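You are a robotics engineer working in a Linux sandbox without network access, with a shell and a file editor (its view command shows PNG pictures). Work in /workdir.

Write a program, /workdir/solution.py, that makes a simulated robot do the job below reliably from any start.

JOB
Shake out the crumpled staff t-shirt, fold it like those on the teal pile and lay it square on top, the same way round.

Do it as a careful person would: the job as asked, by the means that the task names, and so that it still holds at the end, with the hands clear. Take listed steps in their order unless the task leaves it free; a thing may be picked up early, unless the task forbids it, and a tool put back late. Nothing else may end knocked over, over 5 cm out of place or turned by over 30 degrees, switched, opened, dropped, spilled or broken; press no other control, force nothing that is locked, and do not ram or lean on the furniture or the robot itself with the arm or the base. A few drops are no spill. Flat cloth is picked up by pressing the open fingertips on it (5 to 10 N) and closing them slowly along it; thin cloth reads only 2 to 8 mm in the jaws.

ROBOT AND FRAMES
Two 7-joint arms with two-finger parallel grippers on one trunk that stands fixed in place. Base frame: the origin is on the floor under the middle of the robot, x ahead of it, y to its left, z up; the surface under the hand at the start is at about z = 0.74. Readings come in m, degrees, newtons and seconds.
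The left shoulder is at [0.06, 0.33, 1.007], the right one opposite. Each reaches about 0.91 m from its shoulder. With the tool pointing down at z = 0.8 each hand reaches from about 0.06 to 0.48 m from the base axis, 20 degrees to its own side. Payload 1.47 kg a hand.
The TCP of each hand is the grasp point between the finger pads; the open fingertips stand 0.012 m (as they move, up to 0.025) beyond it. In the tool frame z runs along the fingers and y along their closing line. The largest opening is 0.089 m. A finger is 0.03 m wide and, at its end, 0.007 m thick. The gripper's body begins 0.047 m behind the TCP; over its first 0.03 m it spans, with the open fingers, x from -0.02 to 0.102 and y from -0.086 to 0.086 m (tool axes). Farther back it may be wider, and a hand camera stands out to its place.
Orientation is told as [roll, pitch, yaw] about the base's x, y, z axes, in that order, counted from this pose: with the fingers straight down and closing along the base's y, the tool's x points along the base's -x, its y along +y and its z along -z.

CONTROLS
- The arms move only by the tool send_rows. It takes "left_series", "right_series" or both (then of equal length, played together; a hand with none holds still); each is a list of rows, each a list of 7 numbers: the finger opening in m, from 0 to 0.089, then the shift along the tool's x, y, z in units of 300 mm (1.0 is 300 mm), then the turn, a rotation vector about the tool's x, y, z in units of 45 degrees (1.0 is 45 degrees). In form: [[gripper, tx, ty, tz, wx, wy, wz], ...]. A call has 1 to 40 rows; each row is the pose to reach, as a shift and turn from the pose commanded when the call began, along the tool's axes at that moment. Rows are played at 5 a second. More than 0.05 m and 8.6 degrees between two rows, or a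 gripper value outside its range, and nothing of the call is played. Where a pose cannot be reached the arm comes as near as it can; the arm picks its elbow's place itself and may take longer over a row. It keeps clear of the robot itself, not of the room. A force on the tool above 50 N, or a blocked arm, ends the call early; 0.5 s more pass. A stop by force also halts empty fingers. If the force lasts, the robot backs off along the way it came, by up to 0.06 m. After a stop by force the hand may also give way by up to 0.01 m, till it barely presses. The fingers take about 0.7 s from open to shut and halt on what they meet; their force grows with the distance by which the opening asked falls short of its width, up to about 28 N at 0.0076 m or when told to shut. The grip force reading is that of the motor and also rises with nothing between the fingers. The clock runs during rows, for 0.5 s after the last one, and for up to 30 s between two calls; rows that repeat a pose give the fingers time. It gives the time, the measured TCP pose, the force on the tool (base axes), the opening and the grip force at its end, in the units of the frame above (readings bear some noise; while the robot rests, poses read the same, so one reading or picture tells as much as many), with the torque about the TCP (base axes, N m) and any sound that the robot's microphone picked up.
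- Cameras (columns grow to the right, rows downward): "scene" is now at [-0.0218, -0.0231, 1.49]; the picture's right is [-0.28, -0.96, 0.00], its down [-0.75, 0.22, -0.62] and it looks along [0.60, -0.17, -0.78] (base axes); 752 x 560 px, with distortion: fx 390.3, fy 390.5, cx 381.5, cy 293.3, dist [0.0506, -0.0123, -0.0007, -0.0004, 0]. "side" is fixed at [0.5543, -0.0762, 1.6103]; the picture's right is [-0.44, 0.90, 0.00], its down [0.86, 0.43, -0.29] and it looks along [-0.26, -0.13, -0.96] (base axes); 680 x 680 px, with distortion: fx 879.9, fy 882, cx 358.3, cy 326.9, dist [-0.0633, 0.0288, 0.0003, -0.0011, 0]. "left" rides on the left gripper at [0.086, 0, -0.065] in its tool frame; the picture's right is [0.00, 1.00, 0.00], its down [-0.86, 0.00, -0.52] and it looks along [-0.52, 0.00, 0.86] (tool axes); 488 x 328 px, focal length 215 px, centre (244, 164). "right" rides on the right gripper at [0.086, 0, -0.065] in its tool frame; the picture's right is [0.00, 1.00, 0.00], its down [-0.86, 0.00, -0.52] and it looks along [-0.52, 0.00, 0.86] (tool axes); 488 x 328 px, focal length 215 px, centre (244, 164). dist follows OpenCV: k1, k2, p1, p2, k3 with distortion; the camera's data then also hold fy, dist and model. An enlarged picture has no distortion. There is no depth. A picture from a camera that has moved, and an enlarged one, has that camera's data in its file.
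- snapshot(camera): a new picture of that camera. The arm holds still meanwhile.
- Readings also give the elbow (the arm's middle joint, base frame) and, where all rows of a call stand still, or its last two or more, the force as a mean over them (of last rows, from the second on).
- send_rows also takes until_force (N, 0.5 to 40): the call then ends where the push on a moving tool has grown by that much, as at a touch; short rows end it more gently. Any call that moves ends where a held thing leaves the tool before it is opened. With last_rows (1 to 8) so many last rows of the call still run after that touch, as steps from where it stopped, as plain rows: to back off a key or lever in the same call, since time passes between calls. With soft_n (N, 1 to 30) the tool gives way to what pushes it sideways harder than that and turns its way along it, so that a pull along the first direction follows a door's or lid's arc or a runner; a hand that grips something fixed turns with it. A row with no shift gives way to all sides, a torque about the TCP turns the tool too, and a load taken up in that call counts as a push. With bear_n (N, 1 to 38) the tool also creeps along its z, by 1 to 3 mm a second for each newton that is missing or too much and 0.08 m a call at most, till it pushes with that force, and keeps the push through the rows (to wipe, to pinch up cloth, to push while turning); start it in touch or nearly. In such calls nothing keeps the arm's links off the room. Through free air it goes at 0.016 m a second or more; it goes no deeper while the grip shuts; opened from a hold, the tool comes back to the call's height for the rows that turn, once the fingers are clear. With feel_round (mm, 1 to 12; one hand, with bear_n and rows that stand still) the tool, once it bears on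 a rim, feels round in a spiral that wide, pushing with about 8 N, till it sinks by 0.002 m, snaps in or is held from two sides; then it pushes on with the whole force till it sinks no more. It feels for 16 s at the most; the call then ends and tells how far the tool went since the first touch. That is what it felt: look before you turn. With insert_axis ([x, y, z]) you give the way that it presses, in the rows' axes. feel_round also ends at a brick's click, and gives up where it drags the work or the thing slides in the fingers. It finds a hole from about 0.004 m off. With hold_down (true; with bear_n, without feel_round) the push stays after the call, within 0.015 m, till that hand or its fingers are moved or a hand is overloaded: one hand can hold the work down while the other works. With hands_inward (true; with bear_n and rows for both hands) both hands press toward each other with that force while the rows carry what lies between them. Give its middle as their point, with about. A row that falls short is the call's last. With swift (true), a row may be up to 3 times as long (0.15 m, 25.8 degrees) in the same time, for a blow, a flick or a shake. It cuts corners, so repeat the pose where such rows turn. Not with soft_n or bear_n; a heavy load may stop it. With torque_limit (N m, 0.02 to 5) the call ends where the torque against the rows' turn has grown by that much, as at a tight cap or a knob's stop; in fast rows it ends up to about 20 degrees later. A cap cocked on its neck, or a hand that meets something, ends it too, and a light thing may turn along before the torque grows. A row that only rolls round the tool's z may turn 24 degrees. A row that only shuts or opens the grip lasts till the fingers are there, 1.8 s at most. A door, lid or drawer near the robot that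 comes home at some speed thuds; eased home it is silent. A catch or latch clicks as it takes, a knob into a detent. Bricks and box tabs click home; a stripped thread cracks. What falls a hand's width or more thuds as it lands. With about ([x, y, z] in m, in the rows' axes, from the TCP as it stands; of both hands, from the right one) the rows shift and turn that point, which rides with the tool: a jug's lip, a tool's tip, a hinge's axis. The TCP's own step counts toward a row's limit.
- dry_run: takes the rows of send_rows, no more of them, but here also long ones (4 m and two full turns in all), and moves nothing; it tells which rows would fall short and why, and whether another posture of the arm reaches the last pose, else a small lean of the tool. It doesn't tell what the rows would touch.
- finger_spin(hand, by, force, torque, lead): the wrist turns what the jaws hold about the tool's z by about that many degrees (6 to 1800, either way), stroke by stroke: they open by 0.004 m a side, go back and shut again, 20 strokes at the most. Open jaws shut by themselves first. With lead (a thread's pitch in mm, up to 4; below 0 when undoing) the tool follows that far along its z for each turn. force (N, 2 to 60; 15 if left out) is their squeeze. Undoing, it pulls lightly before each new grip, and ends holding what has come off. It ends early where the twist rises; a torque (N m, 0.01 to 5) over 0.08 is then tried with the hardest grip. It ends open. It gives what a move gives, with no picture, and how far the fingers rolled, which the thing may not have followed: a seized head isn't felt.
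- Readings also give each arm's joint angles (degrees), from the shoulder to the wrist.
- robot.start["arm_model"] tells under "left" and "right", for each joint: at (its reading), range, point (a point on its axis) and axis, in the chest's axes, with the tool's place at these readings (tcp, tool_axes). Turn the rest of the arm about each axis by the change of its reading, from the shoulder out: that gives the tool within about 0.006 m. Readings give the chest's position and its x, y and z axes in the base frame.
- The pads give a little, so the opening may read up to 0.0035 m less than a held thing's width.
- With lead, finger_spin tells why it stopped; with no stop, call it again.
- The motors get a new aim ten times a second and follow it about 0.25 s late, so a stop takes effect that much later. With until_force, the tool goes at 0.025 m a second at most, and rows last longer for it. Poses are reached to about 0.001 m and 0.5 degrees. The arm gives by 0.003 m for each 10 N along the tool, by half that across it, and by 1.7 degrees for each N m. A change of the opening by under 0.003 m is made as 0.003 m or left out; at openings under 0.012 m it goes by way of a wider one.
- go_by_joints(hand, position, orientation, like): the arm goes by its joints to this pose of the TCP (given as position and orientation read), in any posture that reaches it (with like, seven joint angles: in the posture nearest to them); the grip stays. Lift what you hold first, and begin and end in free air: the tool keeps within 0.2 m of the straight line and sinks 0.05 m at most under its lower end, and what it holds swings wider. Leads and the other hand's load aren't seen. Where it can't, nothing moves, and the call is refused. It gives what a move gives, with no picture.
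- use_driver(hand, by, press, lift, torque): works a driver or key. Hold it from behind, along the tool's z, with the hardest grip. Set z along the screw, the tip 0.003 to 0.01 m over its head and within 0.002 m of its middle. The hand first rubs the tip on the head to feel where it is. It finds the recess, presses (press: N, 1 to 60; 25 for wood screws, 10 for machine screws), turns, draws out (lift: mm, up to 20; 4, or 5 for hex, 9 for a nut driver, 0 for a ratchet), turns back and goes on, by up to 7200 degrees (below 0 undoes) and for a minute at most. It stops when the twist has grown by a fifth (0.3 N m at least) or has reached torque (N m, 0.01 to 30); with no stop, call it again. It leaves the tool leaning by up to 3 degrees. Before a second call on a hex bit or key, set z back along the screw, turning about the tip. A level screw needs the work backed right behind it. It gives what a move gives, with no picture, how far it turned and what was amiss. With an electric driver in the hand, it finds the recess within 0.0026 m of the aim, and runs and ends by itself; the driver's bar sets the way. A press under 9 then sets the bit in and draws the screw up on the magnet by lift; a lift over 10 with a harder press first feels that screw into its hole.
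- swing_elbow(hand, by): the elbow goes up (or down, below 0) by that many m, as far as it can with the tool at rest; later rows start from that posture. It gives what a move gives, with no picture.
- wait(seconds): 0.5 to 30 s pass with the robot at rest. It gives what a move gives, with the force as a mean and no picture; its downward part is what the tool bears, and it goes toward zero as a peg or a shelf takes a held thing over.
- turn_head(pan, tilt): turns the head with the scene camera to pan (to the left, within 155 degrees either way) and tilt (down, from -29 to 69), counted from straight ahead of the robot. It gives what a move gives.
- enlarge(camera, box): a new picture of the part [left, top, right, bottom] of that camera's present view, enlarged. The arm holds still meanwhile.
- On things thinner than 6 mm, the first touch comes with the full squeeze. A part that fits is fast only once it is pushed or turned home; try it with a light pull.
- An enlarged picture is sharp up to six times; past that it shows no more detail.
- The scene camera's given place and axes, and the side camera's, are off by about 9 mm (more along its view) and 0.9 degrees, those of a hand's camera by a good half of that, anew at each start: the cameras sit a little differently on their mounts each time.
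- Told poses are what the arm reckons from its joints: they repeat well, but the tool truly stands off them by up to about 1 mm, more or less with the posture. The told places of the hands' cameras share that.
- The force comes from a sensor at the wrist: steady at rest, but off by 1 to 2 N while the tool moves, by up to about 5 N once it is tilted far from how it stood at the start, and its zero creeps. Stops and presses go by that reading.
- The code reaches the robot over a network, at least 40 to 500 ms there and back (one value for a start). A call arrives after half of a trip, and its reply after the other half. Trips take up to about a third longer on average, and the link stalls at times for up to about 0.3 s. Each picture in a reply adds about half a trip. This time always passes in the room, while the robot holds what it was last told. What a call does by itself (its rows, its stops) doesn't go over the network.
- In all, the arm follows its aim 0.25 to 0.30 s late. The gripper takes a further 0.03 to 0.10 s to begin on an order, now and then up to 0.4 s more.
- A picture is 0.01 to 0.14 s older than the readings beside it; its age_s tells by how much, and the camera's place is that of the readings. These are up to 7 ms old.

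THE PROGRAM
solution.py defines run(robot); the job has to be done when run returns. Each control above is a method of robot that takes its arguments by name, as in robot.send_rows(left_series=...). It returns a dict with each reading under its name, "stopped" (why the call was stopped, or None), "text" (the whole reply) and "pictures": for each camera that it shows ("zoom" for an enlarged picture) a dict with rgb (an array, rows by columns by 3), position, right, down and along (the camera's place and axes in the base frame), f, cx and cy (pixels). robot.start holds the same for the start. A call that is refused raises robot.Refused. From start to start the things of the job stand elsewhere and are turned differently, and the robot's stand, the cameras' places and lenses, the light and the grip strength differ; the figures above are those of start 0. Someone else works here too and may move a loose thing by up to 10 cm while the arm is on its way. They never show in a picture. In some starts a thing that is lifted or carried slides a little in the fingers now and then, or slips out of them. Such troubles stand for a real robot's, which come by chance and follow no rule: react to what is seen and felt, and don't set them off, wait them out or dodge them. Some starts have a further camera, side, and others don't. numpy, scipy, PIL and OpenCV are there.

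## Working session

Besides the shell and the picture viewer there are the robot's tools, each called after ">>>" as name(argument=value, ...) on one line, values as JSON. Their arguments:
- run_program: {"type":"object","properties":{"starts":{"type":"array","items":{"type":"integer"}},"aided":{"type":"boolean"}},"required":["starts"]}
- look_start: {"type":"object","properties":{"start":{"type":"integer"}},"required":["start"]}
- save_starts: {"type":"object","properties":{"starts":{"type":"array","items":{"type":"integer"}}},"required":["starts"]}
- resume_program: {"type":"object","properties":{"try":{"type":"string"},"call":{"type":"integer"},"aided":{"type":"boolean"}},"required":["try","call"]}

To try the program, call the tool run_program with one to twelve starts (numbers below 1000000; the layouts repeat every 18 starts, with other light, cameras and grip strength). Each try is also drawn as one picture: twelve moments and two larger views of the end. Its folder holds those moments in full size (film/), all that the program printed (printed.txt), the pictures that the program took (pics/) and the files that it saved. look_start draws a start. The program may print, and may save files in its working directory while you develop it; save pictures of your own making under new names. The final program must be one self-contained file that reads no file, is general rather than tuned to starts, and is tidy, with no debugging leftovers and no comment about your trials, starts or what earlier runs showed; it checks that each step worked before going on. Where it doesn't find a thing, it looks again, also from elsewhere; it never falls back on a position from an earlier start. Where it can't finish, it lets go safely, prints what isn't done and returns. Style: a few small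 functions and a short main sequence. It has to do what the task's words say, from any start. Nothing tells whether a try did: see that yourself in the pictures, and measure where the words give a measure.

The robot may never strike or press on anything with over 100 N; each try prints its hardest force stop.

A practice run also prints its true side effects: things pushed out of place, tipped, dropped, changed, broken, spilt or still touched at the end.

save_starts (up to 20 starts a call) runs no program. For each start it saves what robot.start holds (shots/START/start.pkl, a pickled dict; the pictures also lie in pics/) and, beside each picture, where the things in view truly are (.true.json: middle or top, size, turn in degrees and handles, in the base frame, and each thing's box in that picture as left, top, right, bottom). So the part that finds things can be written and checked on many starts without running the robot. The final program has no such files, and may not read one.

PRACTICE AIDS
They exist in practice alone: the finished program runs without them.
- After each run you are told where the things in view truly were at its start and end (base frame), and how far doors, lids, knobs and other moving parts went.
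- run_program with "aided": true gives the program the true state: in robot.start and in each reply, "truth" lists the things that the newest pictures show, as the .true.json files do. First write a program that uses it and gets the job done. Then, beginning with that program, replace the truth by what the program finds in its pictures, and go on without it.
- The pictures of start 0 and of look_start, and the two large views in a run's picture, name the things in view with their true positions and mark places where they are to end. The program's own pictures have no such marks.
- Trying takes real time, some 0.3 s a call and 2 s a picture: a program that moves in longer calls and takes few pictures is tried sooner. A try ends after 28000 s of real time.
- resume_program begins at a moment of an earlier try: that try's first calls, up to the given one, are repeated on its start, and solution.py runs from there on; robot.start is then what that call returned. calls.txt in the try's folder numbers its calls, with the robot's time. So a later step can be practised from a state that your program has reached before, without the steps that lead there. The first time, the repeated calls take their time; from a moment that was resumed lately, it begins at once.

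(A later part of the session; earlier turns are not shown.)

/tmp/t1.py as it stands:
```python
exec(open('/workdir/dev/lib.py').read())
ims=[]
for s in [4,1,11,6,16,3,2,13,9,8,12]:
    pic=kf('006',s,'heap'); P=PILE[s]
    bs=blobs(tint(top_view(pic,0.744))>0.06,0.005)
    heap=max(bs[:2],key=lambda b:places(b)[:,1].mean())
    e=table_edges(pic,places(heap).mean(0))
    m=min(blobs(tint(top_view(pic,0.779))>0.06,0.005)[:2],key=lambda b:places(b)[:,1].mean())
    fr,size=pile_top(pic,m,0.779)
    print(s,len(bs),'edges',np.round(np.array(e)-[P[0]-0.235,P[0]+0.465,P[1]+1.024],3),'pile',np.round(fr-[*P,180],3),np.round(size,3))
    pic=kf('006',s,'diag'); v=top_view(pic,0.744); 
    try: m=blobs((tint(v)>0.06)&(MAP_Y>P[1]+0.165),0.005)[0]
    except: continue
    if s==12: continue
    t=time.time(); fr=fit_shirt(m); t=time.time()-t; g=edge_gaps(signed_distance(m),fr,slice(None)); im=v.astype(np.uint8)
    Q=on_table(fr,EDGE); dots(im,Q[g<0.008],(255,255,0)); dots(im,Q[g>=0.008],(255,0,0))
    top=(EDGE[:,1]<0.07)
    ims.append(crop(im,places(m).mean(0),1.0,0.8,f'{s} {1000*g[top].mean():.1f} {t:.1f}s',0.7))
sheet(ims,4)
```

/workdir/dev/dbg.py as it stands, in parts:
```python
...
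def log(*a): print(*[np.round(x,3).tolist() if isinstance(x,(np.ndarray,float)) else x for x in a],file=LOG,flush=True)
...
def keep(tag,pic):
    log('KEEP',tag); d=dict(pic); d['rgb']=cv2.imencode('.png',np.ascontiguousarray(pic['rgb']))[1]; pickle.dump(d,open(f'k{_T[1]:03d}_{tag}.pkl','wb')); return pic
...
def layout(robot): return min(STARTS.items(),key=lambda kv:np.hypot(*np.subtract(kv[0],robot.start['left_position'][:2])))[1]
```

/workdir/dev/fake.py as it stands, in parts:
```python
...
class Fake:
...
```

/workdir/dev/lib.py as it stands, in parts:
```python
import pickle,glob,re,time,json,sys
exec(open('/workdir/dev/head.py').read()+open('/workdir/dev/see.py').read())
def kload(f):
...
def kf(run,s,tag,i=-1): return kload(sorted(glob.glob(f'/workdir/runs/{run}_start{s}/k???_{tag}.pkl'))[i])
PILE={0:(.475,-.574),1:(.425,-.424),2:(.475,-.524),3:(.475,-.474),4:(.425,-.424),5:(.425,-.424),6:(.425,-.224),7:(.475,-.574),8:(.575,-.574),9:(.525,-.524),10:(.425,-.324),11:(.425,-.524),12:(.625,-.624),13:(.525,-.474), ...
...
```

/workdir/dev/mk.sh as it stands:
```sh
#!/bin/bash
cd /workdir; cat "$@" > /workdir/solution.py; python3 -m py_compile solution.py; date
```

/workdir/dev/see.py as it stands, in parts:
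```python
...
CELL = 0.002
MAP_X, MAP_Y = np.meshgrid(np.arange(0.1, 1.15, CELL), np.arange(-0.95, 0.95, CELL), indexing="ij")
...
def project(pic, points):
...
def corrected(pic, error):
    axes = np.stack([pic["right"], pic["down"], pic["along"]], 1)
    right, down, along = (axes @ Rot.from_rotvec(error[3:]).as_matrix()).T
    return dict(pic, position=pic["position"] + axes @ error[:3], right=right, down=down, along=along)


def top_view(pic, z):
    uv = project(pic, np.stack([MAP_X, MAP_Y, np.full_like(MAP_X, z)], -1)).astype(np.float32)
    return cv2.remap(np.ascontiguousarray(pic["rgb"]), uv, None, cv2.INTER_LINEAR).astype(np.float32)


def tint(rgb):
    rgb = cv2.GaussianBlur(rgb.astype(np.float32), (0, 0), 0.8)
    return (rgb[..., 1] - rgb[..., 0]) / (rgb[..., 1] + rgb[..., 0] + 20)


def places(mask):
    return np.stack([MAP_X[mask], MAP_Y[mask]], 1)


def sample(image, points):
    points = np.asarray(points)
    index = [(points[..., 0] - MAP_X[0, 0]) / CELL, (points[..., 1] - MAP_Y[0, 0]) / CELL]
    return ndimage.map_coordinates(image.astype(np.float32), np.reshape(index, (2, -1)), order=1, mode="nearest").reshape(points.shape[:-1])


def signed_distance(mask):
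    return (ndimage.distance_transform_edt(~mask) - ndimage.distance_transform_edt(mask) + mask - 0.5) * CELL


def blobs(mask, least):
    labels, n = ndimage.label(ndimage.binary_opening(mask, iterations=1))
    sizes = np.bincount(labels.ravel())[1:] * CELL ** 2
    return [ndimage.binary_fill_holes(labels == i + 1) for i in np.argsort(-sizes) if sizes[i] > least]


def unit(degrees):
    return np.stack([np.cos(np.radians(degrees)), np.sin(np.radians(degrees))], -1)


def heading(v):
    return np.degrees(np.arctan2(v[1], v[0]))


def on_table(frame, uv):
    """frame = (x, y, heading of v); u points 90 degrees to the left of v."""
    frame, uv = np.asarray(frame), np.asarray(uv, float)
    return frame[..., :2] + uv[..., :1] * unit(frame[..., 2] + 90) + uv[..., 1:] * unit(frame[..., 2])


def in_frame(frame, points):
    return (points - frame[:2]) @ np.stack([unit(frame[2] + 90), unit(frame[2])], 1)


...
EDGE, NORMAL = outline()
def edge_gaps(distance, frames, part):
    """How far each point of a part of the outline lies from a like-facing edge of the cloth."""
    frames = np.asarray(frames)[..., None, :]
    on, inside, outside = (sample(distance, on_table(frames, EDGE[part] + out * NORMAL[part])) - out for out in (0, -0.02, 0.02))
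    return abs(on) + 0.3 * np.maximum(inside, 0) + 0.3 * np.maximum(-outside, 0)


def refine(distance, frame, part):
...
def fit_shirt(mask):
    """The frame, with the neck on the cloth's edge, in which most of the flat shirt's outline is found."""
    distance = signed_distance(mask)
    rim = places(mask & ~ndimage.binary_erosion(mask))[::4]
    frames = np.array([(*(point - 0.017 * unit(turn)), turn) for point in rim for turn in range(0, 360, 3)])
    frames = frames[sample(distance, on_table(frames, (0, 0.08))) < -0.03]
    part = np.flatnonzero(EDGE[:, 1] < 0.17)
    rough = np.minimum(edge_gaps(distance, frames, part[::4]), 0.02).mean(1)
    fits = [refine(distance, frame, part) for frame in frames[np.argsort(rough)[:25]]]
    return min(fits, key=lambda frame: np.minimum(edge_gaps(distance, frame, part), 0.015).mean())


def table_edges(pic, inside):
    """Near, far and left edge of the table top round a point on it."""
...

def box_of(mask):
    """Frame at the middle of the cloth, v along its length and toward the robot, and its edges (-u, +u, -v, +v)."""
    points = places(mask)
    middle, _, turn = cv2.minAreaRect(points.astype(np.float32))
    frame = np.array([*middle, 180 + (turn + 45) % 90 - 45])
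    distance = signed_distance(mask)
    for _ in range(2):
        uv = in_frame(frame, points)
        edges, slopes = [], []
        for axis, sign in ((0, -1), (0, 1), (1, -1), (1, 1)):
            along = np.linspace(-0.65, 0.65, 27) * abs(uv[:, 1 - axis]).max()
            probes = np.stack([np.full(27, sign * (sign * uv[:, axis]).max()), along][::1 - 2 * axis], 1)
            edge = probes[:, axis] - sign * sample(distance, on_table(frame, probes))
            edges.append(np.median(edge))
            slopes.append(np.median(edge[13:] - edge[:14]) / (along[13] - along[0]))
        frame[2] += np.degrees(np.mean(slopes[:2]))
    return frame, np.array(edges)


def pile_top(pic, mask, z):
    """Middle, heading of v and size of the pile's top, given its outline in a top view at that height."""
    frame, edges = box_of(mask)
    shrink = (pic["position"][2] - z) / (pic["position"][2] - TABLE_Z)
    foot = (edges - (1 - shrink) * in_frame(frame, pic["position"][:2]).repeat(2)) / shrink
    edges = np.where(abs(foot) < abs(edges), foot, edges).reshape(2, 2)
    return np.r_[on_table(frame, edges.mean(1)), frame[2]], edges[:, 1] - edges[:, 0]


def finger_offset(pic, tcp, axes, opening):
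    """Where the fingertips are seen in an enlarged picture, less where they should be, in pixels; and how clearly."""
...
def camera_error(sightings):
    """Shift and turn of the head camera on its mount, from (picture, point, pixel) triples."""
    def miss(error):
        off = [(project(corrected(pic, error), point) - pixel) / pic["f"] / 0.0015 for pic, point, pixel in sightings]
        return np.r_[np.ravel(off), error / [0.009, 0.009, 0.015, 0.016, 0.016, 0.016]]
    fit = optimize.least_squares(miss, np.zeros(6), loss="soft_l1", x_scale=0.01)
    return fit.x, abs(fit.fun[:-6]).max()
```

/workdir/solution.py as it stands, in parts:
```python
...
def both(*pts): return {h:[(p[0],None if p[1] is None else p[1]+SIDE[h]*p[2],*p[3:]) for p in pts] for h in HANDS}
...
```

View /workdir/dev/m.png

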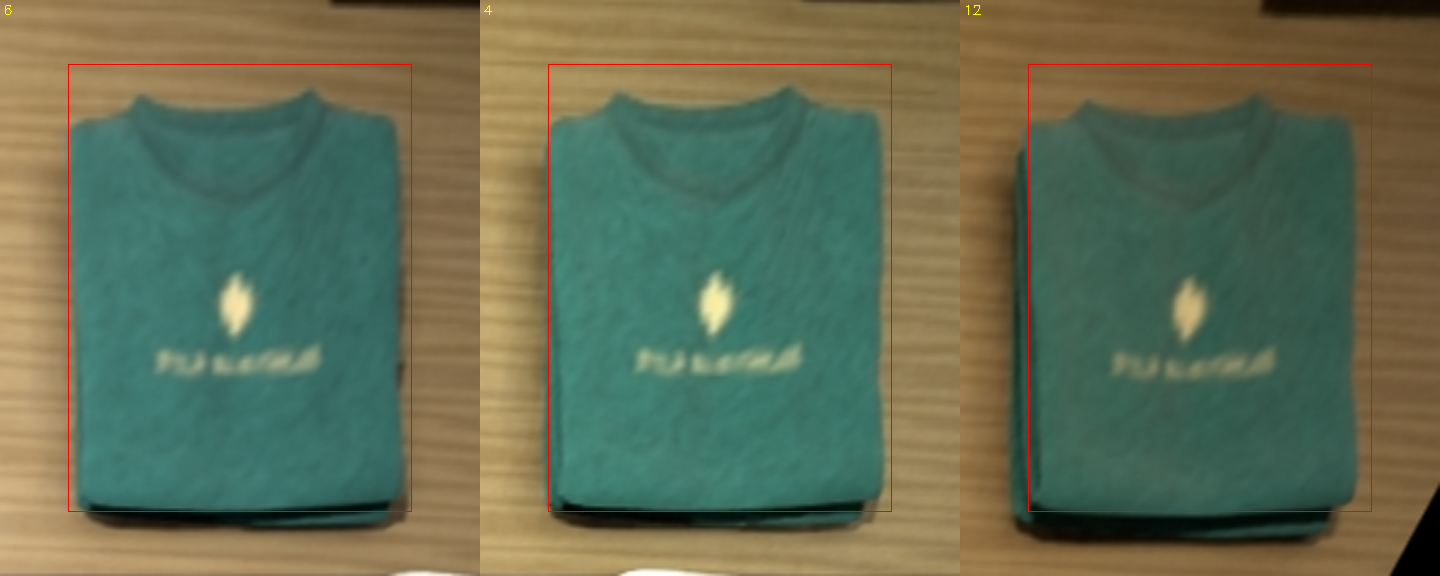

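```bash
cd /workdir
cp dev/rig.py dev/rig_old.py && cat > dev/rig.py <<'E'

# ---------------------------------------------------------------- moving
class Setback(Exception):
    """A step did not work; the shirt has to be looked at afresh."""


def bearing(hand, point):
    return heading(np.asarray(point)[:2] - SHOULDER[hand][:2])


def lean_for(hand, tip, fingers=(0, 0, -1)):
    """Least outward lean of the fingers with which the arm reaches a fingertip point, and how far it then falls short."""
    leans = Rot.from_rotvec(np.outer(np.radians(np.arange(0, 130, 0.25)), [*unit(bearing(hand, tip) - 90), 0]))
    z = leans.apply(fingers)
    to_shoulder = SHOULDER[hand] - (tip - (WRIST_LENGTH + FINGERTIP) * z)
    along = (to_shoulder * z).sum(1)
    stretch = np.hypot(along, np.linalg.norm(to_shoulder - along[:, None] * z, axis=1) - WRIST_OFFSET)
    limit = max(np.interp(tip[2], [0.8, 1.1], [ARM_LENGTH, ARM_LENGTH - 0.045]), stretch.min() + 0.012)
    best = np.argmax(stretch <= limit)
    return leans[best], stretch[best] - ARM_LENGTH


def tool_pose(hand, state):
    axes = Rot.from_euler("z", state[3], degrees=True) * DOWN * Rot.from_euler("y", state[5], degrees=True)
    axes = lean_for(hand, state[:3], axes.apply([0, 0, 1]))[0] * axes
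    return state[:3] - axes.apply([0, 0, FINGERTIP]), axes


class Rig:
    """The robot, steered by a state (fingertip x, y, z, yaw, opening, tilt) for each hand."""

    def __init__(self, robot):
        self.robot, self.reading = robot, robot.start
        self.state = {}
        self.camera_error = np.zeros(6)

    def call(self, name, **arguments):
        reply = getattr(self.robot, name)(**arguments)
        if "left_position" in reply:
            self.reading = reply
        return reply

    def pose(self, hand):
        turn = Rot.from_euler("xyz", self.reading[hand + "_orientation"], degrees=True)
        return np.array(self.reading[hand + "_position"]), turn * DOWN

    def tip(self, hand):
        tcp, axes = self.pose(hand)
        return tcp + axes.apply([0, 0, FINGERTIP])

    def span(self):
        return np.linalg.norm(self.tip("left") - self.tip("right"))

    def play(self, paths, **options):
        """Send absolute poses (tcp, axes, opening); True if a touch that was asked for ended them."""
        for first in range(0, len(next(iter(paths.values()))), 40):
            series, astray = {}, False
            for hand, path in paths.items():
                origin, axes = self.pose(hand)
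                series[hand + "_series"] = [
                    [float(opening), *(axes.inv().apply(tcp - origin) / 0.3).tolist(),
                     *((axes.inv() * turn).as_rotvec() / (np.pi / 4)).tolist()]
                    for tcp, turn, opening in path[first:first + 40]]
            stopped = self.call("send_rows", **series, **options)["stopped"]
            for hand, path in paths.items():
                goal, _, opening = path[first:first + 40][-1]
                if opening == 0 and self.reading[hand + "_opening"] < 0.001:
                    stopped = f"the {hand} hand holds no cloth"
                elif not stopped and "bear_n" not in options and np.linalg.norm(self.pose(hand)[0] - goal) > 0.025:
                    stopped = f"the {hand} hand fell short"
            if stopped:
                for hand in paths:
                    self.state[hand][:3] = self.tip(hand)
                if "until_force" not in options or "as was asked" not in stopped:
                    raise Setback(stopped)
                return True
        return False

    def move(self, ways, step=0.046, hold=0, **options):
        """Go through waypoints in straight lines, the hands in step. None or a short waypoint keeps a value."""
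        paths = {hand: [(*self.pose(hand), self.state[hand][4])] for hand in ways}
        for leg in range(max(map(len, ways.values()))):
            ends = {}
            for hand, way in ways.items():
                goal = list(way[min(leg, len(way) - 1)]) + [None] * 6
                ends[hand] = np.array([old if new is None else new for old, new in zip(self.state[hand], goal)])
            rows = self.rows_between(ends, {hand: path[-1] for hand, path in paths.items()}, step, options.get("swift"))
            for hand in ways:
                paths[hand] += rows[hand]
            self.state.update(ends)
        return self.play({hand: path[1:] + path[-1:] * hold for hand, path in paths.items()}, **options)

    def rows_between(self, ends, firsts, step, swift):
        """Poses from the present states to the ends, spaced evenly within the limits of a row."""
        share = np.linspace(0, 1, 41)
        curves, effort = {}, np.full(40, 1e-6)
        for hand, end in ends.items():
            states = np.linspace(self.state[hand], end, 41)
            poses = [firsts[hand][:2]] + [tool_pose(hand, state) for state in states[1:]]
            tcps, turns = np.array([p[0] for p in poses]), Rot.concatenate([p[1] for p in poses])
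            curves[hand] = interpolate.interp1d(share, np.c_[tcps, states[:, 4]], axis=0), Slerp(share, turns)
            effort = np.max([effort, np.linalg.norm(np.diff(tcps, axis=0), axis=1) / step,
                             (turns[:-1].inv() * turns[1:]).magnitude() / np.radians(23 if swift else 7.8)], 0)
        total = np.r_[0, np.cumsum(effort)]
        at = np.interp(np.linspace(0, total[-1], int(np.ceil(total[-1])) + 1)[1:], total, share)
        return {hand: [(line(t)[:3], turn(t), np.clip(line(t)[3], 0, 0.089)) for t in at]
                for hand, (line, turn) in curves.items()}

    def grip(self, hands, openings, **options):
        for hand in hands:
            self.state[hand][4] = openings[-1]
        self.play({hand: [(*self.pose(hand), opening) for opening in openings] for hand in hands}, **options)
        for hand in hands:
            self.state[hand][:3] = self.tip(hand)

    def home(self):
        for hand, side in SIDE.items():
            self.call("go_by_joints", hand=hand, position=[0.35, 0.45 * side, 1.1], orientation=[0, 0, 180],
                      like=[-22 * side, -33, 0, 125, 0, 90, -22 * side])
            self.state[hand] = np.array([*self.tip(hand), 180, 0.089, 0])

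    def park(self, hands=HANDS):
        self.move({hand: [(None, None, max(self.state[hand][2], 0.88)),
                          (max(self.state[hand][0], 0.35), None, max(self.state[hand][2], 0.92)),
                          (0.22, 0.6 * SIDE[hand], 1.08, 180 + 30 * SIDE[hand], 0.05, 0)] for hand in hands})

    def look(self):
        return corrected(self.call("snapshot", camera="scene")["pictures"]["scene"], self.camera_error)

    def zoom(self, pic, point, half_width):
        u, v = project(pic, point)
        box = [int(u - half_width), int(v - 0.75 * half_width), int(u + half_width), int(v + 0.75 * half_width)]
        return self.call("enlarge", camera="scene", box=box)["pictures"]["zoom"]
E
cat > dev/head.py <<'E'
import cv2
import numpy as np
from scipy import interpolate, ndimage, optimize
from scipy.spatial.transform import Rotation as Rot, Slerp

HANDS = ("left", "right")
SIDE = {"left": 1, "right": -1}
SHOULDER = {hand: np.array([0.06, 0.33 * SIDE[hand], 1.007]) for hand in HANDS}
DOWN = Rot.from_matrix(np.diag([-1.0, 1.0, -1.0]))
ARM_LENGTH, WRIST_OFFSET, WRIST_LENGTH, FINGERTIP = 0.635, 0.076, 0.247, 0.024
TABLE_Z = 0.74
E
python3 - <<'E'
s=open('dev/see.py').read()
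a=s.index('def box_of'); b=s.index('def pile_top')
s=s[:a]+'''def box_of(mask, about=180):
    """Frame at the middle of a rectangle of cloth, v near a given heading, and its edges (-u, +u, -v, +v)."""
    points = places(mask)
    middle, _, turn = cv2.minAreaRect(points.astype(np.float32))
    frame = np.array([*middle, about + (turn - about + 45) % 90 - 45])
    distance = signed_distance(mask)
    for _ in range(3):
        uv = in_frame(frame, points)
        edges, slopes = [], []
        for axis, sign in ((0, -1), (0, 1), (1, -1), (1, 1)):
            along = np.linspace(-0.65, 0.65, 27) * abs(uv[:, 1 - axis]).max()
            edge = np.full(27, sign * (sign * uv[:, axis]).max())
            for _ in range(4):
                edge -= sign * sample(distance, on_table(frame, np.stack([edge, along][::1 - 2 * axis], 1)))
            edges.append(np.median(edge))
            slopes.append(np.median(edge[13:] - edge[:14]) / (along[13] - along[0]))
        frame[2] += np.degrees(np.mean(slopes[:2]))
    return frame, np.array(edges)


'''+s[b:]
open('dev/see.py','w').write(s)
E
cat > dev/steps.py <<'E'

# ---------------------------------------------------------------- steps
def calibrate(rig, pic):
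    """Find how the head camera sits on its mount by looking at the fingertips."""
    sightings = []
    for x, y in ((0.34, 0.2), (0.58, 0.2)):
        rig.move({hand: [(x, y * side, 0.93, 180 + 25 * side, 0.089)] for hand, side in SIDE.items()})
        for hand in HANDS:
            tcp, axes = rig.pose(hand)
            zoom = rig.zoom(pic, rig.tip(hand), 60)
            offset, contrast = finger_offset(zoom, tcp, axes.as_matrix(), rig.reading[hand + "_opening"])
            log("cal", offset, contrast)
            if contrast > 0.15:
                sightings.append((zoom, rig.tip(hand), project(zoom, rig.tip(hand)) + offset))
    error, miss = camera_error(sightings)
    log("camera", error, miss, len(sightings))
    if abs(error).max() < 0.06:
        rig.camera_error = error


class Scene:
    """The table's edges and the pile."""

    def __init__(self, rig):
        pic = keep("scene", rig.look())
        self.top = TABLE_Z + 0.039
        found = blobs(tint(top_view(pic, self.top)) > 0.06, 0.01)[:2]
        pile, heap = sorted(found, key=lambda mask: places(mask)[:, 1].mean())
        self.pile, self.size = pile_top(pic, pile, self.top)
        self.near, self.far, self.left = table_edges(pic, places(heap).mean(0))
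        self.right = self.pile[1] + self.size[0] / 2 + 0.01
        log("scene", self.pile, self.size, self.near, self.far, self.left)

    def cloth(self, pic, z=TABLE_Z + 0.004):
        view = top_view(pic, z)
        teal = tint(view) > 0.06
        found = blobs(teal & (MAP_Y > self.right + 0.005) & (MAP_Y < self.left + 0.1), 0.005)
        if not found:
            raise Setback("no shirt in view")
        return found[0], found[0] & ~teal


def pair(x, y, z, span, turn=0.0, yaw=(180, 180), tilt=(0, 0)):
    """Waypoints for both hands, a span apart on a line that is turned from the y axis."""
    return {hand: (*(np.array([x, y]) + SIDE[hand] * span / 2 * unit(turn + 90)), z, yaw[i] + turn, None, tilt[i])
            for i, hand in enumerate(HANDS)}


def together(rig, *pairs, **options):
    return rig.move({hand: [both[hand] for both in pairs] for hand in HANDS}, **options)


def jaw_yaw(hand, point, closing):
    """Yaw whose jaws close along the given heading, or across the lean where the tool has to lean."""
    middle = 180 + bearing(hand, point)
    if lean_for(hand, np.array([*point, TABLE_Z]))[0].magnitude() > 0.03:
        return middle
    return middle + (closing - middle) % 180 - 90


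def pinch(rig, spots, width=0.05, z=TABLE_Z + 0.012, force=7):
    """spots: for each hand (point, yaw, tilt)."""
    rig.move({hand: [(*point, z + 0.08, yaw, width, tilt), (None, None, z)] for hand, (point, yaw, tilt) in spots.items()})
    rig.grip(spots, [width] * 4 + [width * 0.66, width * 0.33, 0], bear_n=force)


def loose_tip(mask):
    disc = cv2.getStructuringElement(cv2.MORPH_ELLIPSE, (41, 41))
    core = cv2.morphologyEx(mask.astype(np.uint8), cv2.MORPH_OPEN, disc) > 0
    return places(mask)[np.argmax(ndimage.distance_transform_edt(~core)[mask])]


def tip_spot(hand, mask, tip, depth=0.022):
    """Where and how to pinch just inside a tip of the cloth."""
    points = places(mask)
    tip = points[np.argmin(np.linalg.norm(points - tip, axis=1))]
    inward = points[np.linalg.norm(points - tip, axis=1) < 0.05].mean(0) - tip
    point = tip + depth * inward / np.linalg.norm(inward)
    return point, jaw_yaw(hand, point, heading(inward) + 90), 0


def draw_out(rig, scene, mask, tip):
    """Hang the shirt from one tip, lay it out as a rope and take its other end."""
    pinch(rig, {"left": tip_spot("left", mask, tip)})
    high = np.array([max(scene.near + 0.15, 0.42), scene.right + 0.17, 1.53])
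    while lean_for("left", high)[1] > -0.01:
        high[1] += 0.01
    x, y, z = high
    rig.move({"left": [(None, None, 0.95), (x, y + 0.2, 1.3, 180), high]})
    rig.move({"left": [(x, y + 0.02, z - 0.1), high] * 2}, step=0.12, swift=True, hold=4)
    rig.move({"left": [(x, y + 0.1, z - 0.07), (x, y + 0.68, 0.9)]})
    mask, _ = scene.cloth(keep("rope", rig.look()))
    points = places(mask)
    pinch(rig, {"right": tip_spot("right", mask, points[np.argmax(np.linalg.norm(points - rig.tip("left")[:2], axis=1))])})


def shake_out(rig, scene):
    """Stretch the shirt between the hands, shake it and lay it down by drawing it away over the table."""
    x, y, z = max(scene.near + 0.18, 0.42), scene.right + 0.43, TABLE_Z + 0.53
    span = min(rig.span() - 0.02, 0.7)
    rig.move({hand: [(None, None, 0.9), pair(x, y, z, span)[hand]] for hand in HANDS})
    together(rig, pair(x, y, z, 0.82), until_force=3.5)
    span = rig.span() - 0.015
    log("span", span)
    together(rig, *[pair(x + dx, y, z + dx / 2, span - 0.02) for dx in (0.06, -0.06) * 3 + (0,)], step=0.14, swift=True)
    end = min(scene.far - 0.14, 0.86)
    together(rig, pair(max(end - 0.55, 0.33), y, z - 0.03, span), pair(end - 0.08, y, TABLE_Z + 0.07, span),
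             pair(end, y, TABLE_Z + 0.015, span), step=0.04)
    rig.grip(HANDS, [0.06])
    rig.park()


def spread(rig, scene):
    """Work the shirt flat, front up, collar to the left; gives its mask, its frame and the side toward the robot."""
    u, v = EDGE.T
    for attempt in range(5):
        mask, printed = scene.cloth(keep("lay", rig.look()))
        points, distance = places(mask), signed_distance(mask)
        if mask.sum() * CELL ** 2 < 0.11:
            draw_out(rig, scene, mask, loose_tip(mask))
            shake_out(rig, scene)
            continue
        frame = fit_shirt(mask)
        gaps = edge_gaps(distance, frame, slice(None))
        collar, side = gaps[(v < 0.07) & (u < 0.12)].mean(), gaps[(v > 0.33) & (u < -0.06)].mean()
        front = (np.linalg.norm(places(printed) - on_table(frame, (0, 0.2)), axis=1) < 0.09).sum()
        log("fit", frame, collar, side, front, mask.sum() * CELL ** 2)
        if collar > 0.009:
            along = points @ unit(50)
            pinch(rig, {"left": tip_spot("left", mask, points[np.argmax(along)]),
                        "right": tip_spot("right", mask, points[np.argmin(along)])})
        elif unit(frame[2])[1] > -0.4:
            draw_out(rig, scene, mask, max(on_table(frame, [(0.37, 0.17), (-0.37, 0.17)]), key=lambda tip: tip[1]))
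        elif side < 0.015 and front > 20 and unit(frame[2])[1] < -0.9:
            return mask, frame
        else:
            shoulder = on_table(frame, (-0.185, 0.08))
            pinch(rig, {"left": (shoulder, jaw_yaw("left", shoulder, frame[2] + 90), 0),
                        "right": tip_spot("right", mask, on_table(frame, (-0.26, 0.7)))})
        shake_out(rig, scene)
    raise Setback("the shirt does not come to lie flat")


def fold_sides(rig, scene, mask, frame, P):
    """Hang the shirt from its near fold line and drape it so that both sides come to lie under the middle."""
    u, v = EDGE.T
    half, distance = scene.size[0] / 2 + 0.004, signed_distance(mask)
    top, bottom = refine(distance, frame, (v < 0.075) & (u < 0.12)), refine(distance, frame, (v > 0.45) & (u < 0))
    ends = on_table(top, (-half, 0.06)), on_table(bottom, (-half, 0.638))
    line = heading(ends[0] - ends[1])
    log("line", top, bottom, *ends)
    pinch(rig, {"left": (ends[0], line + 180, 0), "right": (ends[1], line, 0)}, width=P["w1"])
    span, turn = rig.span() + 0.004, -15
    middle = np.array([max(scene.near + 0.22, 0.39), scene.right + 0.38])

    def at(across, height):
        return pair(*(middle + across * unit(turn)), TABLE_Z + height, span, turn, (270, 90))
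    rig.move({hand: [(None, None, TABLE_Z + 0.1), at(0.05, 0.52)[hand]] for hand in HANDS})
    together(rig, *[at(0.05 + dx, 0.52 + dx / 2) for dx in (0.04, -0.04) * 2 + (0,)], step=0.1, swift=True, hold=3)
    keep("hang", rig.look())
    lead = P["lead"]
    together(rig, at(-0.08, 0.5), step=0.025, hold=3)
    way = [at(0.053 + lead / 2, 0.356), at(half + lead, 0.26)]
    if P["arc"]:
        way += [at(half - 0.255 * np.sin(t), 0.255 * np.cos(t)) for t in np.radians([20, 40, 60, 75])]
    else:
        way += [at(-half + 0.06, 0.06)]
    together(rig, *way, at(-half + 0.015, 0.015), step=0.025)
    rig.grip(HANDS, [0.04])
    rig.park()
    log("strip target", middle, turn + 270, half)


def lay_toward(rig, scene, y, near, z, span, yaw, P):
    """Lay the doubled shirt, hanging from its fold, with the fold at x = near."""
    length = scene.size[1]
    together(rig, pair(near + length + 0.02, y, z + length + 0.04, span, 0, yaw), step=0.035, hold=4)
    keep("hang2", rig.look())
    together(rig, pair(near + 0.07, y, z + 0.06, span, 0, yaw), pair(near + 0.018, y, z + 0.018, span, 0, yaw), step=0.03)
    rig.grip(HANDS, [0.04])
    rig.park()
    log("bundle target", near, y)


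def fold_in_half(rig, scene, P):
    mask, _ = scene.cloth(keep("strip", rig.look()), TABLE_Z + 0.008)
    frame, edges = box_of(mask, 255)
    log("strip", frame, edges, edges[1] - edges[0], edges[3] - edges[2])
    v = edges[2] + scene.size[1] + 0.005
    near, far = on_table(frame, [(edges[0] + P["inset"], v), (edges[1] - P["inset"], v)])
    tilt = np.interp(near[0], [0.33, 0.43], [0, 22])
    yaw, turn = (90, 90), frame[2] - 180
    pinch(rig, {"left": (near, 90 + turn, tilt), "right": (far, 90 + turn, 0)}, width=P["w2"], z=TABLE_Z + 0.022, force=P["f2"])
    span, (x, y) = rig.span(), (near + far) / 2
    together(rig, pair(x, y, TABLE_Z + 0.06, span, turn, yaw, (tilt, 0)), pair(x + 0.03, y, TABLE_Z + 0.25, span, turn - 10, yaw, (tilt, 0)),
             pair(x + 0.08, y, TABLE_Z + 0.39, span, turn / 2, yaw), step=0.035)
    lay_toward(rig, scene, max(y, 0.15), max(scene.near + 0.04, 0.29), TABLE_Z, span, yaw, P)


def carry(rig, scene, P):
    pic = keep("bundle", rig.look())
    mask, _ = scene.cloth(pic, TABLE_Z + 0.015)
    frame, edges = box_of(mask)
    keep("bz", corrected(rig.zoom(pic, [*frame[:2], TABLE_Z], 125), rig.camera_error))
    log("bundle", frame, edges, edges[1] - edges[0], edges[3] - edges[2])
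    left, right = on_table(frame, [(edges[0] + P["inset"], edges[3] - P["v3"]), (edges[1] - P["inset"], edges[3] - P["v3"])])
    yaw, turn = (P["yaw3"],) * 2, frame[2] - 180
    pinch(rig, {"left": (left, yaw[0] + turn, 0), "right": (right, yaw[1] + turn, 0)}, width=P["w2"], z=TABLE_Z + 0.03, force=P["f2"])
    span, (x, y) = rig.span(), (left + right) / 2
    together(rig, pair(x + 0.01, y, TABLE_Z + 0.06, span, turn, yaw), pair(x + 0.2, y, TABLE_Z + 0.33, span, turn, yaw), step=0.035)
    lay_toward(rig, scene, y - 0.1, max(scene.near + 0.05, 0.29), TABLE_Z, span, yaw, P)
    pic = keep("again", rig.look())
    mask, _ = scene.cloth(pic, TABLE_Z + 0.015)
    frame, edges = box_of(mask)
    keep("az", corrected(rig.zoom(pic, [*frame[:2], TABLE_Z], 125), rig.camera_error))
    log("again", frame, edges, edges[1] - edges[0], edges[3] - edges[2])
E
cat > dev/e5.py <<'E'
def run(robot):
    g=Rig(robot); k=layout(robot); i=[5,4,1,11,6,16,3,2,13,9,8,12].index(k)
    P=dict(lead=(0.02,0.05)[i%2],arc=(i//2)%2,w1=(0.05,0.035,0.05)[i%3],inset=(0.022,0.035)[(i//3)%2],w2=(0.05,0.07,0.06)[i%3],f2=(7,10)[(i//2)%2],v3=(0.02,0.012,0.028)[i%3],yaw3=(90,90,90,180)[i%4])
    log(P)
    try:
        g.home(); g.call('turn_head',pan=0,tilt=56); calibrate(g,g.look()); g.park()
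        sc=Scene(g)
        m,fr=spread(g,sc); fold_sides(g,sc,m,fr,P); fold_in_half(g,sc,P); carry(g,sc,P)
    except Exception as e:
        log(traceback.format_exc()); print('EXC',repr(e)[:150]); keep('exc',g.look())
E
dev/mk.sh dev/head.py dev/see.py dev/rig.py dev/steps.py dev/dbg.py dev/e5.py
cat > dev/fake2.py <<'E'
"""kinematic stand-in with a painted top view: checks row limits, reach, shoulder clearance, hand distance"""
import sys; sys.path[:0]=['/workdir','/workdir/dev']
import solution as S, fake, numpy as np, cv2, pickle, glob
from scipy.spatial.transform import Rotation as Rot
def paint(poly):
    m=np.zeros(S.MAP_X.shape,np.uint8); q=np.stack([(poly[:,1]-S.MAP_Y[0,0])/S.CELL,(poly[:,0]-S.MAP_X[0,0])/S.CELL],1)
    cv2.fillPoly(m,[np.round(q).astype(np.int32)],1); return m>0
def seg(a,b,c,d):
    t=np.linspace(0,1,15)[:,None]; P=a+t*(b-a); Q=c+t*(d-c); return np.linalg.norm(P[:,None]-Q[None],axis=2).min()
def links(h,tcp,ax):
    z=ax.apply([0,0,1]); w=tcp-0.247*z; s=S.SHOULDER[h]; o=s-w; o-=z*(o@z); j=w+0.076*o/np.linalg.norm(o)
    d=np.linalg.norm(j-s); a=(0.298**2-0.351**2+d*d)/(2*d); e=(j-s)/d; up=np.array([0,0,1.])-e*e[2]; up/=np.linalg.norm(up)
    el=s+a*e+up*np.sqrt(max(0.298**2-a*a,0))
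    return [(tcp-0.05*z,w-0.04*z),(w,j),(j,el),(el,s)],d
class Check:
    def __init__(s): s.w={}
    def note(s,key,val,tag):
        if (key,tag) not in s.w or val<s.w[key,tag]: s.w[key,tag]=val
def watch(chk):
    play=S.Rig.play
    def p(self,paths,**kw):
        import inspect; names=[f.function for f in inspect.stack()]; tag=[n for n in names if n not in('p','move','together','grip','pinch','park')][0]
        for i in range(len(next(iter(paths.values())))):
            L={}
            for h in S.HANDS:
                tcp,ax=paths[h][i][:2] if h in paths else self.pose(h)
                L[h],d=links(h,tcp,ax); chk.note('reach',0.645-d,tag)
                if tcp[2]<1.15: chk.note('base',np.linalg.norm(tcp[:2]-S.SHOULDER[h][:2])-0.21,tag)
                yaw=S.heading(ax.apply([1,0,0])); chk.note('wall',self.wall-max(tcp[0]+ax.apply([x,y,-0.07])[0] for x in(-0.02,0.11) for y in(-0.086,0.086)),tag)
            chk.note('arms',min(seg(*a,*b) for a in L['left'] for b in L['right'])-0.14,tag)
        return play(self,paths,**kw)
    S.Rig.play=p; return play
E
cat > /tmp/w/t.py <<'E'
exec(open('/workdir/dev/fake2.py').read())
for k in [5,6,16,3,2,13,9,8,12]:
    r=fake.Fake(k); px,py=S.PILE[k]; chk=Check(); old=watch(chk); S.Rig.wall=px+0.465
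    S.calibrate=lambda g,p: None
    def init(s,rig): s.top=0.779; s.pile=np.array([px-0.015,py,180.]); s.size=np.array([0.264,0.335]); s.near,s.far,s.left=px-0.23,px+0.47,py+1.024; s.right=py+0.142
    S.Scene.__init__=init
    xe=px-0.235; yc=py+0.572; end=min(xe+0.565,0.86); c=np.array([max(xe+0.225,0.39),py+0.522])
    def rect(fr,w,l): return S.on_table(np.array(fr),[(-w,-l),(w,-l),(w,l),(-w,l)])
    fr=np.array([end-0.28,yc+0.28,315.]); sh=S.on_table(fr,S.EDGE); sh[:,0]=np.minimum(sh[:,0],end+0.03)
    f2=np.array([end-0.2,yc+0.36,268.]); n=max(xe+0.045,0.29)
    seq=[rect([xe+0.25,py+0.48,0],0.12,0.12),rect([xe+0.2,yc,0],0.3,0.06),sh,S.on_table(f2,S.EDGE),rect([*c,255],0.137,0.325),rect([n+0.17,max(c[1],0.15),180],0.137,0.17)]
    seq.append(seq[-1]); it=iter(seq)
    def cloth(s,pic,z=0): m=paint(next(it)); return m,m
    S.Scene.cloth=cloth
    S.run(r); S.Rig.play=old; print(k,r.r['clock'],{a:round(float(v),3) for a,v in chk.w.items() if v<0.01})
E
cd /tmp/w && time python3 t.py; grep -A12 Traceback log.txt | head -30
```

```text
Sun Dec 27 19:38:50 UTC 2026Traceback (most recent call last):
  File "/tmp/w/t.py", line 3, in <module>
    r=fake.Fake(k); px,py=S.PILE[k]; chk=Check(); old=watch(chk); S.Rig.wall=px+0.465
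                          ^^^^^^
AttributeError: module 'solution' has no attribute 'PILE'

real	0m0.474s
user	0m0.524s
sys	0m0.073s
```

```bash
cd /workdir && grep '^PILE' dev/lib.py | sed 's/^PILE/S.PILE/' >> dev/fake2.py && cd /tmp/w && time python3 t.py; grep -A12 Traceback log.txt | head -30
```

```text
EXC Setback('the shirt does not come to lie flat')
5 167.9 {('base', 'draw_out'): -0.012, ('base', 'shake_out'): -0.01, ('wall', 'shake_out'): 0.0, ('base', 'spread'): -0.051, ('wall', 'spread'): -0.0}
EXC Setback('the shirt does not come to lie flat')
6 165.1 {('base', 'draw_out'): -0.002, ('base', 'spread'): -0.05}
EXC Setback('the shirt does not come to lie flat')
16 170.3 {('base', 'draw_out'): -0.009, ('wall', 'shake_out'): 0.003, ('base', 'spread'): -0.051, ('wall', 'spread'): 0.003}
EXC Setback('the shirt does not come to lie flat')
3 170.7 {('base', 'draw_out'): -0.012, ('base', 'spread'): -0.018}
EXC Setback('the shirt does not come to lie flat')
2 172.7 {('base', 'draw_out'): -0.012, ('base', 'shake_out'): 0.006, ('base', 'spread'): -0.014}
EXC Setback('the shirt does not come to lie flat')
13 174.1 {('base', 'draw_out'): 0.006}
EXC Setback('the shirt does not come to lie flat')
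9 176.3 {('base', 'draw_out'): 0.006}
8 145.2 {}
12 144.6 {}
Traceback (most recent call last):
  File "/workdir/solution.py", line 578, in run
    m,fr=spread(g,sc); fold_sides(g,sc,m,fr,P); fold_in_half(g,sc,P); carry(g,sc,P)
         ~~~~~~^^^^^^
  File "/workdir/solution.py", line 474, in spread
    raise Setback("the shirt does not come to lie flat")
solution.Setback: the shirt does not come to lie flat

63 snapshot 167.9 r0 | l [0.22, 0.6, 1.08] F[0.0, 0.0, 0.0] o0.05 | r [0.22, -0.6, 1.08] F[0.0, 0.0, 0.0] o0.05 
   TRUE [[0.47, 0.086, 0.742], [0.404, 0.037, 0.741], [0.528, -0.036, 0.741], [0.401, 0.15, 0.741]] [0.522, 0.031, 0.748] 0.13 0.869
KEEP exc
{'lead': 0.02, 'arc': 0, 'w1': 0.035, 'inset': 0.035, 'w2': 0.07, 'f2': 7, 'v3': 0.012, 'yaw3': 90}
64 go_by_joints 0.0 r0 | l [0.35, 0.45, 1.076] F[0.0, 0.0, 0.0] o0.0888 | r [0.462, -0.026, 1.094] F[0.0, 0.0, 0.0] o0.0888 
--
Traceback (most recent call last):
  File "/workdir/solution.py", line 578, in run
    m,fr=spread(g,sc); fold_sides(g,sc,m,fr,P); fold_in_half(g,sc,P); carry(g,sc,P)
         ~~~~~~^^^^^^
  File "/workdir/solution.py", line 474, in spread
    raise Setback("the shirt does not come to lie flat")
solution.Setback: the shirt does not come to lie flat

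126 snapshot 165.1 r0 | l [0.22, 0.6, 1.08] F[0.0, 0.0, 0.0] o0.05 | r [0.22, -0.6, 1.08] F[0.0, 0.0, 0.0] o0.05 
   TRUE [[0.39, 0.321, 0.742], [0.325, 0.269, 0.741], [0.451, 0.2, 0.741], [0.319, 0.382, 0.741]] [0.444, 0.267, 0.748] 0.13 0.869
KEEP exc
{'lead': 0.05, 'arc': 0, 'w1': 0.05, 'inset': 0.035, 'w2': 0.06, 'f2': 7, 'v3': 0.028, 'yaw3': 90}
127 go_by_joints 0.0 r0 | l [0.35, 0.45, 1.076] F[0.0, 0.0, 0.0] o0.0888 | r [0.386, -0.067, 1.096] F[0.0, 0.0, 0.0] o0.0888 
--
Traceback (most recent call last):
  File "/workdir/solution.py", line 578, in run
real	0m55.942s
user	0m55.182s
sys	0m0.420s
```

```bash
cd /tmp/w && grep -E "^fit" log.txt | head -12; sed -n '/def cloth/,/return found/p' /workdir/solution.py | head -3
```

```text
fit [0.474, 0.428, 315.049] 0.0011680098 0.024921784 6364 0.21
fit [0.413, 0.491, 286.137] 0.004356979 0.033872414 6360 0.326
fit [0.603, 0.404, 194.59] 0.086955264 0.3222727 5766 0.181
fit [0.474, 0.628, 315.049] 0.0011680098 0.024921784 6364 0.21
fit [0.413, 0.691, 286.137] 0.004356979 0.033872414 6360 0.326
fit [0.603, 0.604, 194.59] 0.086955264 0.3222727 5766 0.181
fit [0.474, 0.528, 315.049] 0.0011680098 0.024921784 6364 0.21
fit [0.413, 0.591, 286.137] 0.004356979 0.033872414 6360 0.326
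fit [0.603, 0.504, 194.59] 0.086955264 0.3222727 5766 0.181
fit [0.524, 0.378, 315.042] 0.0011636515 0.024076361 6365 0.212
fit [0.463, 0.441, 286.137] 0.004356979 0.033872414 6360 0.326
fit [0.653, 0.354, 194.59] 0.086955264 0.365457 5766 0.181
    def cloth(self, pic, z=TABLE_Z + 0.004):
        view = top_view(pic, z)
        teal = tint(view) > 0.06
```

```bash
cd /workdir && python3 - <<'E'
s=open('dev/see.py').read()
s=s.replace('''    rim = places(mask & ~ndimage.binary_erosion(mask))[::4]
''','''    rim = places(mask & ~ndimage.binary_erosion(mask))
    rim = rim[np.unique(np.round(rim / 0.008), axis=0, return_index=True)[1]]
''')
s=s.replace('''    part = np.flatnonzero(EDGE[:, 1] < 0.17)
    rough = np.minimum(edge_gaps(distance, frames, part[::4]), 0.02).mean(1)
    fits = [refine(distance, frame, part) for frame in frames[np.argsort(rough)[:25]]]
    return min(fits, key=lambda frame: np.minimum(edge_gaps(distance, frame, part), 0.015).mean())
''','''    part = np.flatnonzero(EDGE[:, 1] < 0.17)
    rough = np.minimum(edge_gaps(distance, frames, part[::4]), 0.02).mean(1)
    fits = [refine(distance, frame, part) for frame in frames[np.argsort(rough)[:40]]]
    weight = np.where(EDGE[:, 1] < 0.07, 3, 1)
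    return min(fits, key=lambda frame: weight @ np.minimum(edge_gaps(distance, frame, slice(None)), 0.02))
''')
open('dev/see.py','w').write(s)
E
dev/mk.sh dev/head.py dev/see.py dev/rig.py dev/steps.py dev/dbg.py dev/e5.py; cd /tmp/w && time python3 t.py; grep -A12 Traceback log.txt | head -30; grep -E "^fit" log.txt | head -4; python3 /tmp/t1.py | head -3
```

```text
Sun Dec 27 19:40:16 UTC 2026
5 142.8 {('base', 'draw_out'): -0.005, ('wall', 'shake_out'): 0.0, ('wall', 'spread'): -0.0, ('base', 'fold_in_half'): -0.009, ('base', 'lay_toward'): 0.001, ('base', 'carry'): -0.014}
6 144.6 {('base', 'draw_out'): -0.002, ('base', 'fold_sides'): 0.0, ('base', 'lay_toward'): -0.007, ('base', 'carry'): -0.023}
16 145.6 {('base', 'draw_out'): 0.002, ('wall', 'shake_out'): 0.003, ('wall', 'spread'): 0.003, ('base', 'fold_sides'): 0.008, ('base', 'fold_in_half'): 0.007, ('base', 'lay_toward'): -0.001, ('base', 'carry'): -0.014}
3 144.0 {('base', 'draw_out'): 0.008, ('base', 'fold_in_half'): 0.008, ('base', 'lay_toward'): 0.001, ('base', 'carry'): -0.014}
2 144.2 {('base', 'draw_out'): 0.005, ('base', 'fold_in_half'): 0.004, ('base', 'lay_toward'): 0.001, ('base', 'carry'): -0.017}
13 143.8 {('base', 'lay_toward'): 0.002, ('base', 'carry'): 0.005}
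9 144.8 {('base', 'lay_toward'): 0.002, ('base', 'carry'): 0.002}
8 145.2 {}
12 144.6 {}
fit [0.474, 0.428, 315.054] 0.001171205 0.02493659 6365 0.21
fit [0.555, 0.509, 267.948] 0.0011805585 0.0019289426 6364 0.326
fit [0.474, 0.628, 315.054] 0.001171205 0.02493659 6365 0.21
fit [0.555, 0.709, 267.948] 0.0011805585 0.0019289426 6364 0.326
4 2 edges [ 0.007  0.007 -0.002] pile [-0.015 -0.002 -0.483] [0.264 0.336]
1 2 edges [ 0.008  0.006 -0.005] pile [-0.015 -0.002 -0.837] [0.264 0.335]
11 2 edges [0.007 0.001 0.001] pile [-0.017 -0.001 -0.488] [0.26  0.333]
real	1m5.957s
user	1m4.777s
sys	0m0.614s
```

```bash
cd /workdir && sed -i 's/scene.near + 0.04, 0.29)/scene.near + 0.04, 0.32)/; s/scene.near + 0.05, 0.29)/scene.near + 0.05, 0.3)/; s/scene.far - 0.14, 0.86/scene.far - 0.15, 0.86/' dev/steps.py && dev/mk.sh dev/head.py dev/see.py dev/rig.py dev/steps.py dev/dbg.py dev/e5.py && python3 -c "import ast;ast.parse(open('solution.py').read())"
```

```text
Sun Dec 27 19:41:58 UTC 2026
```

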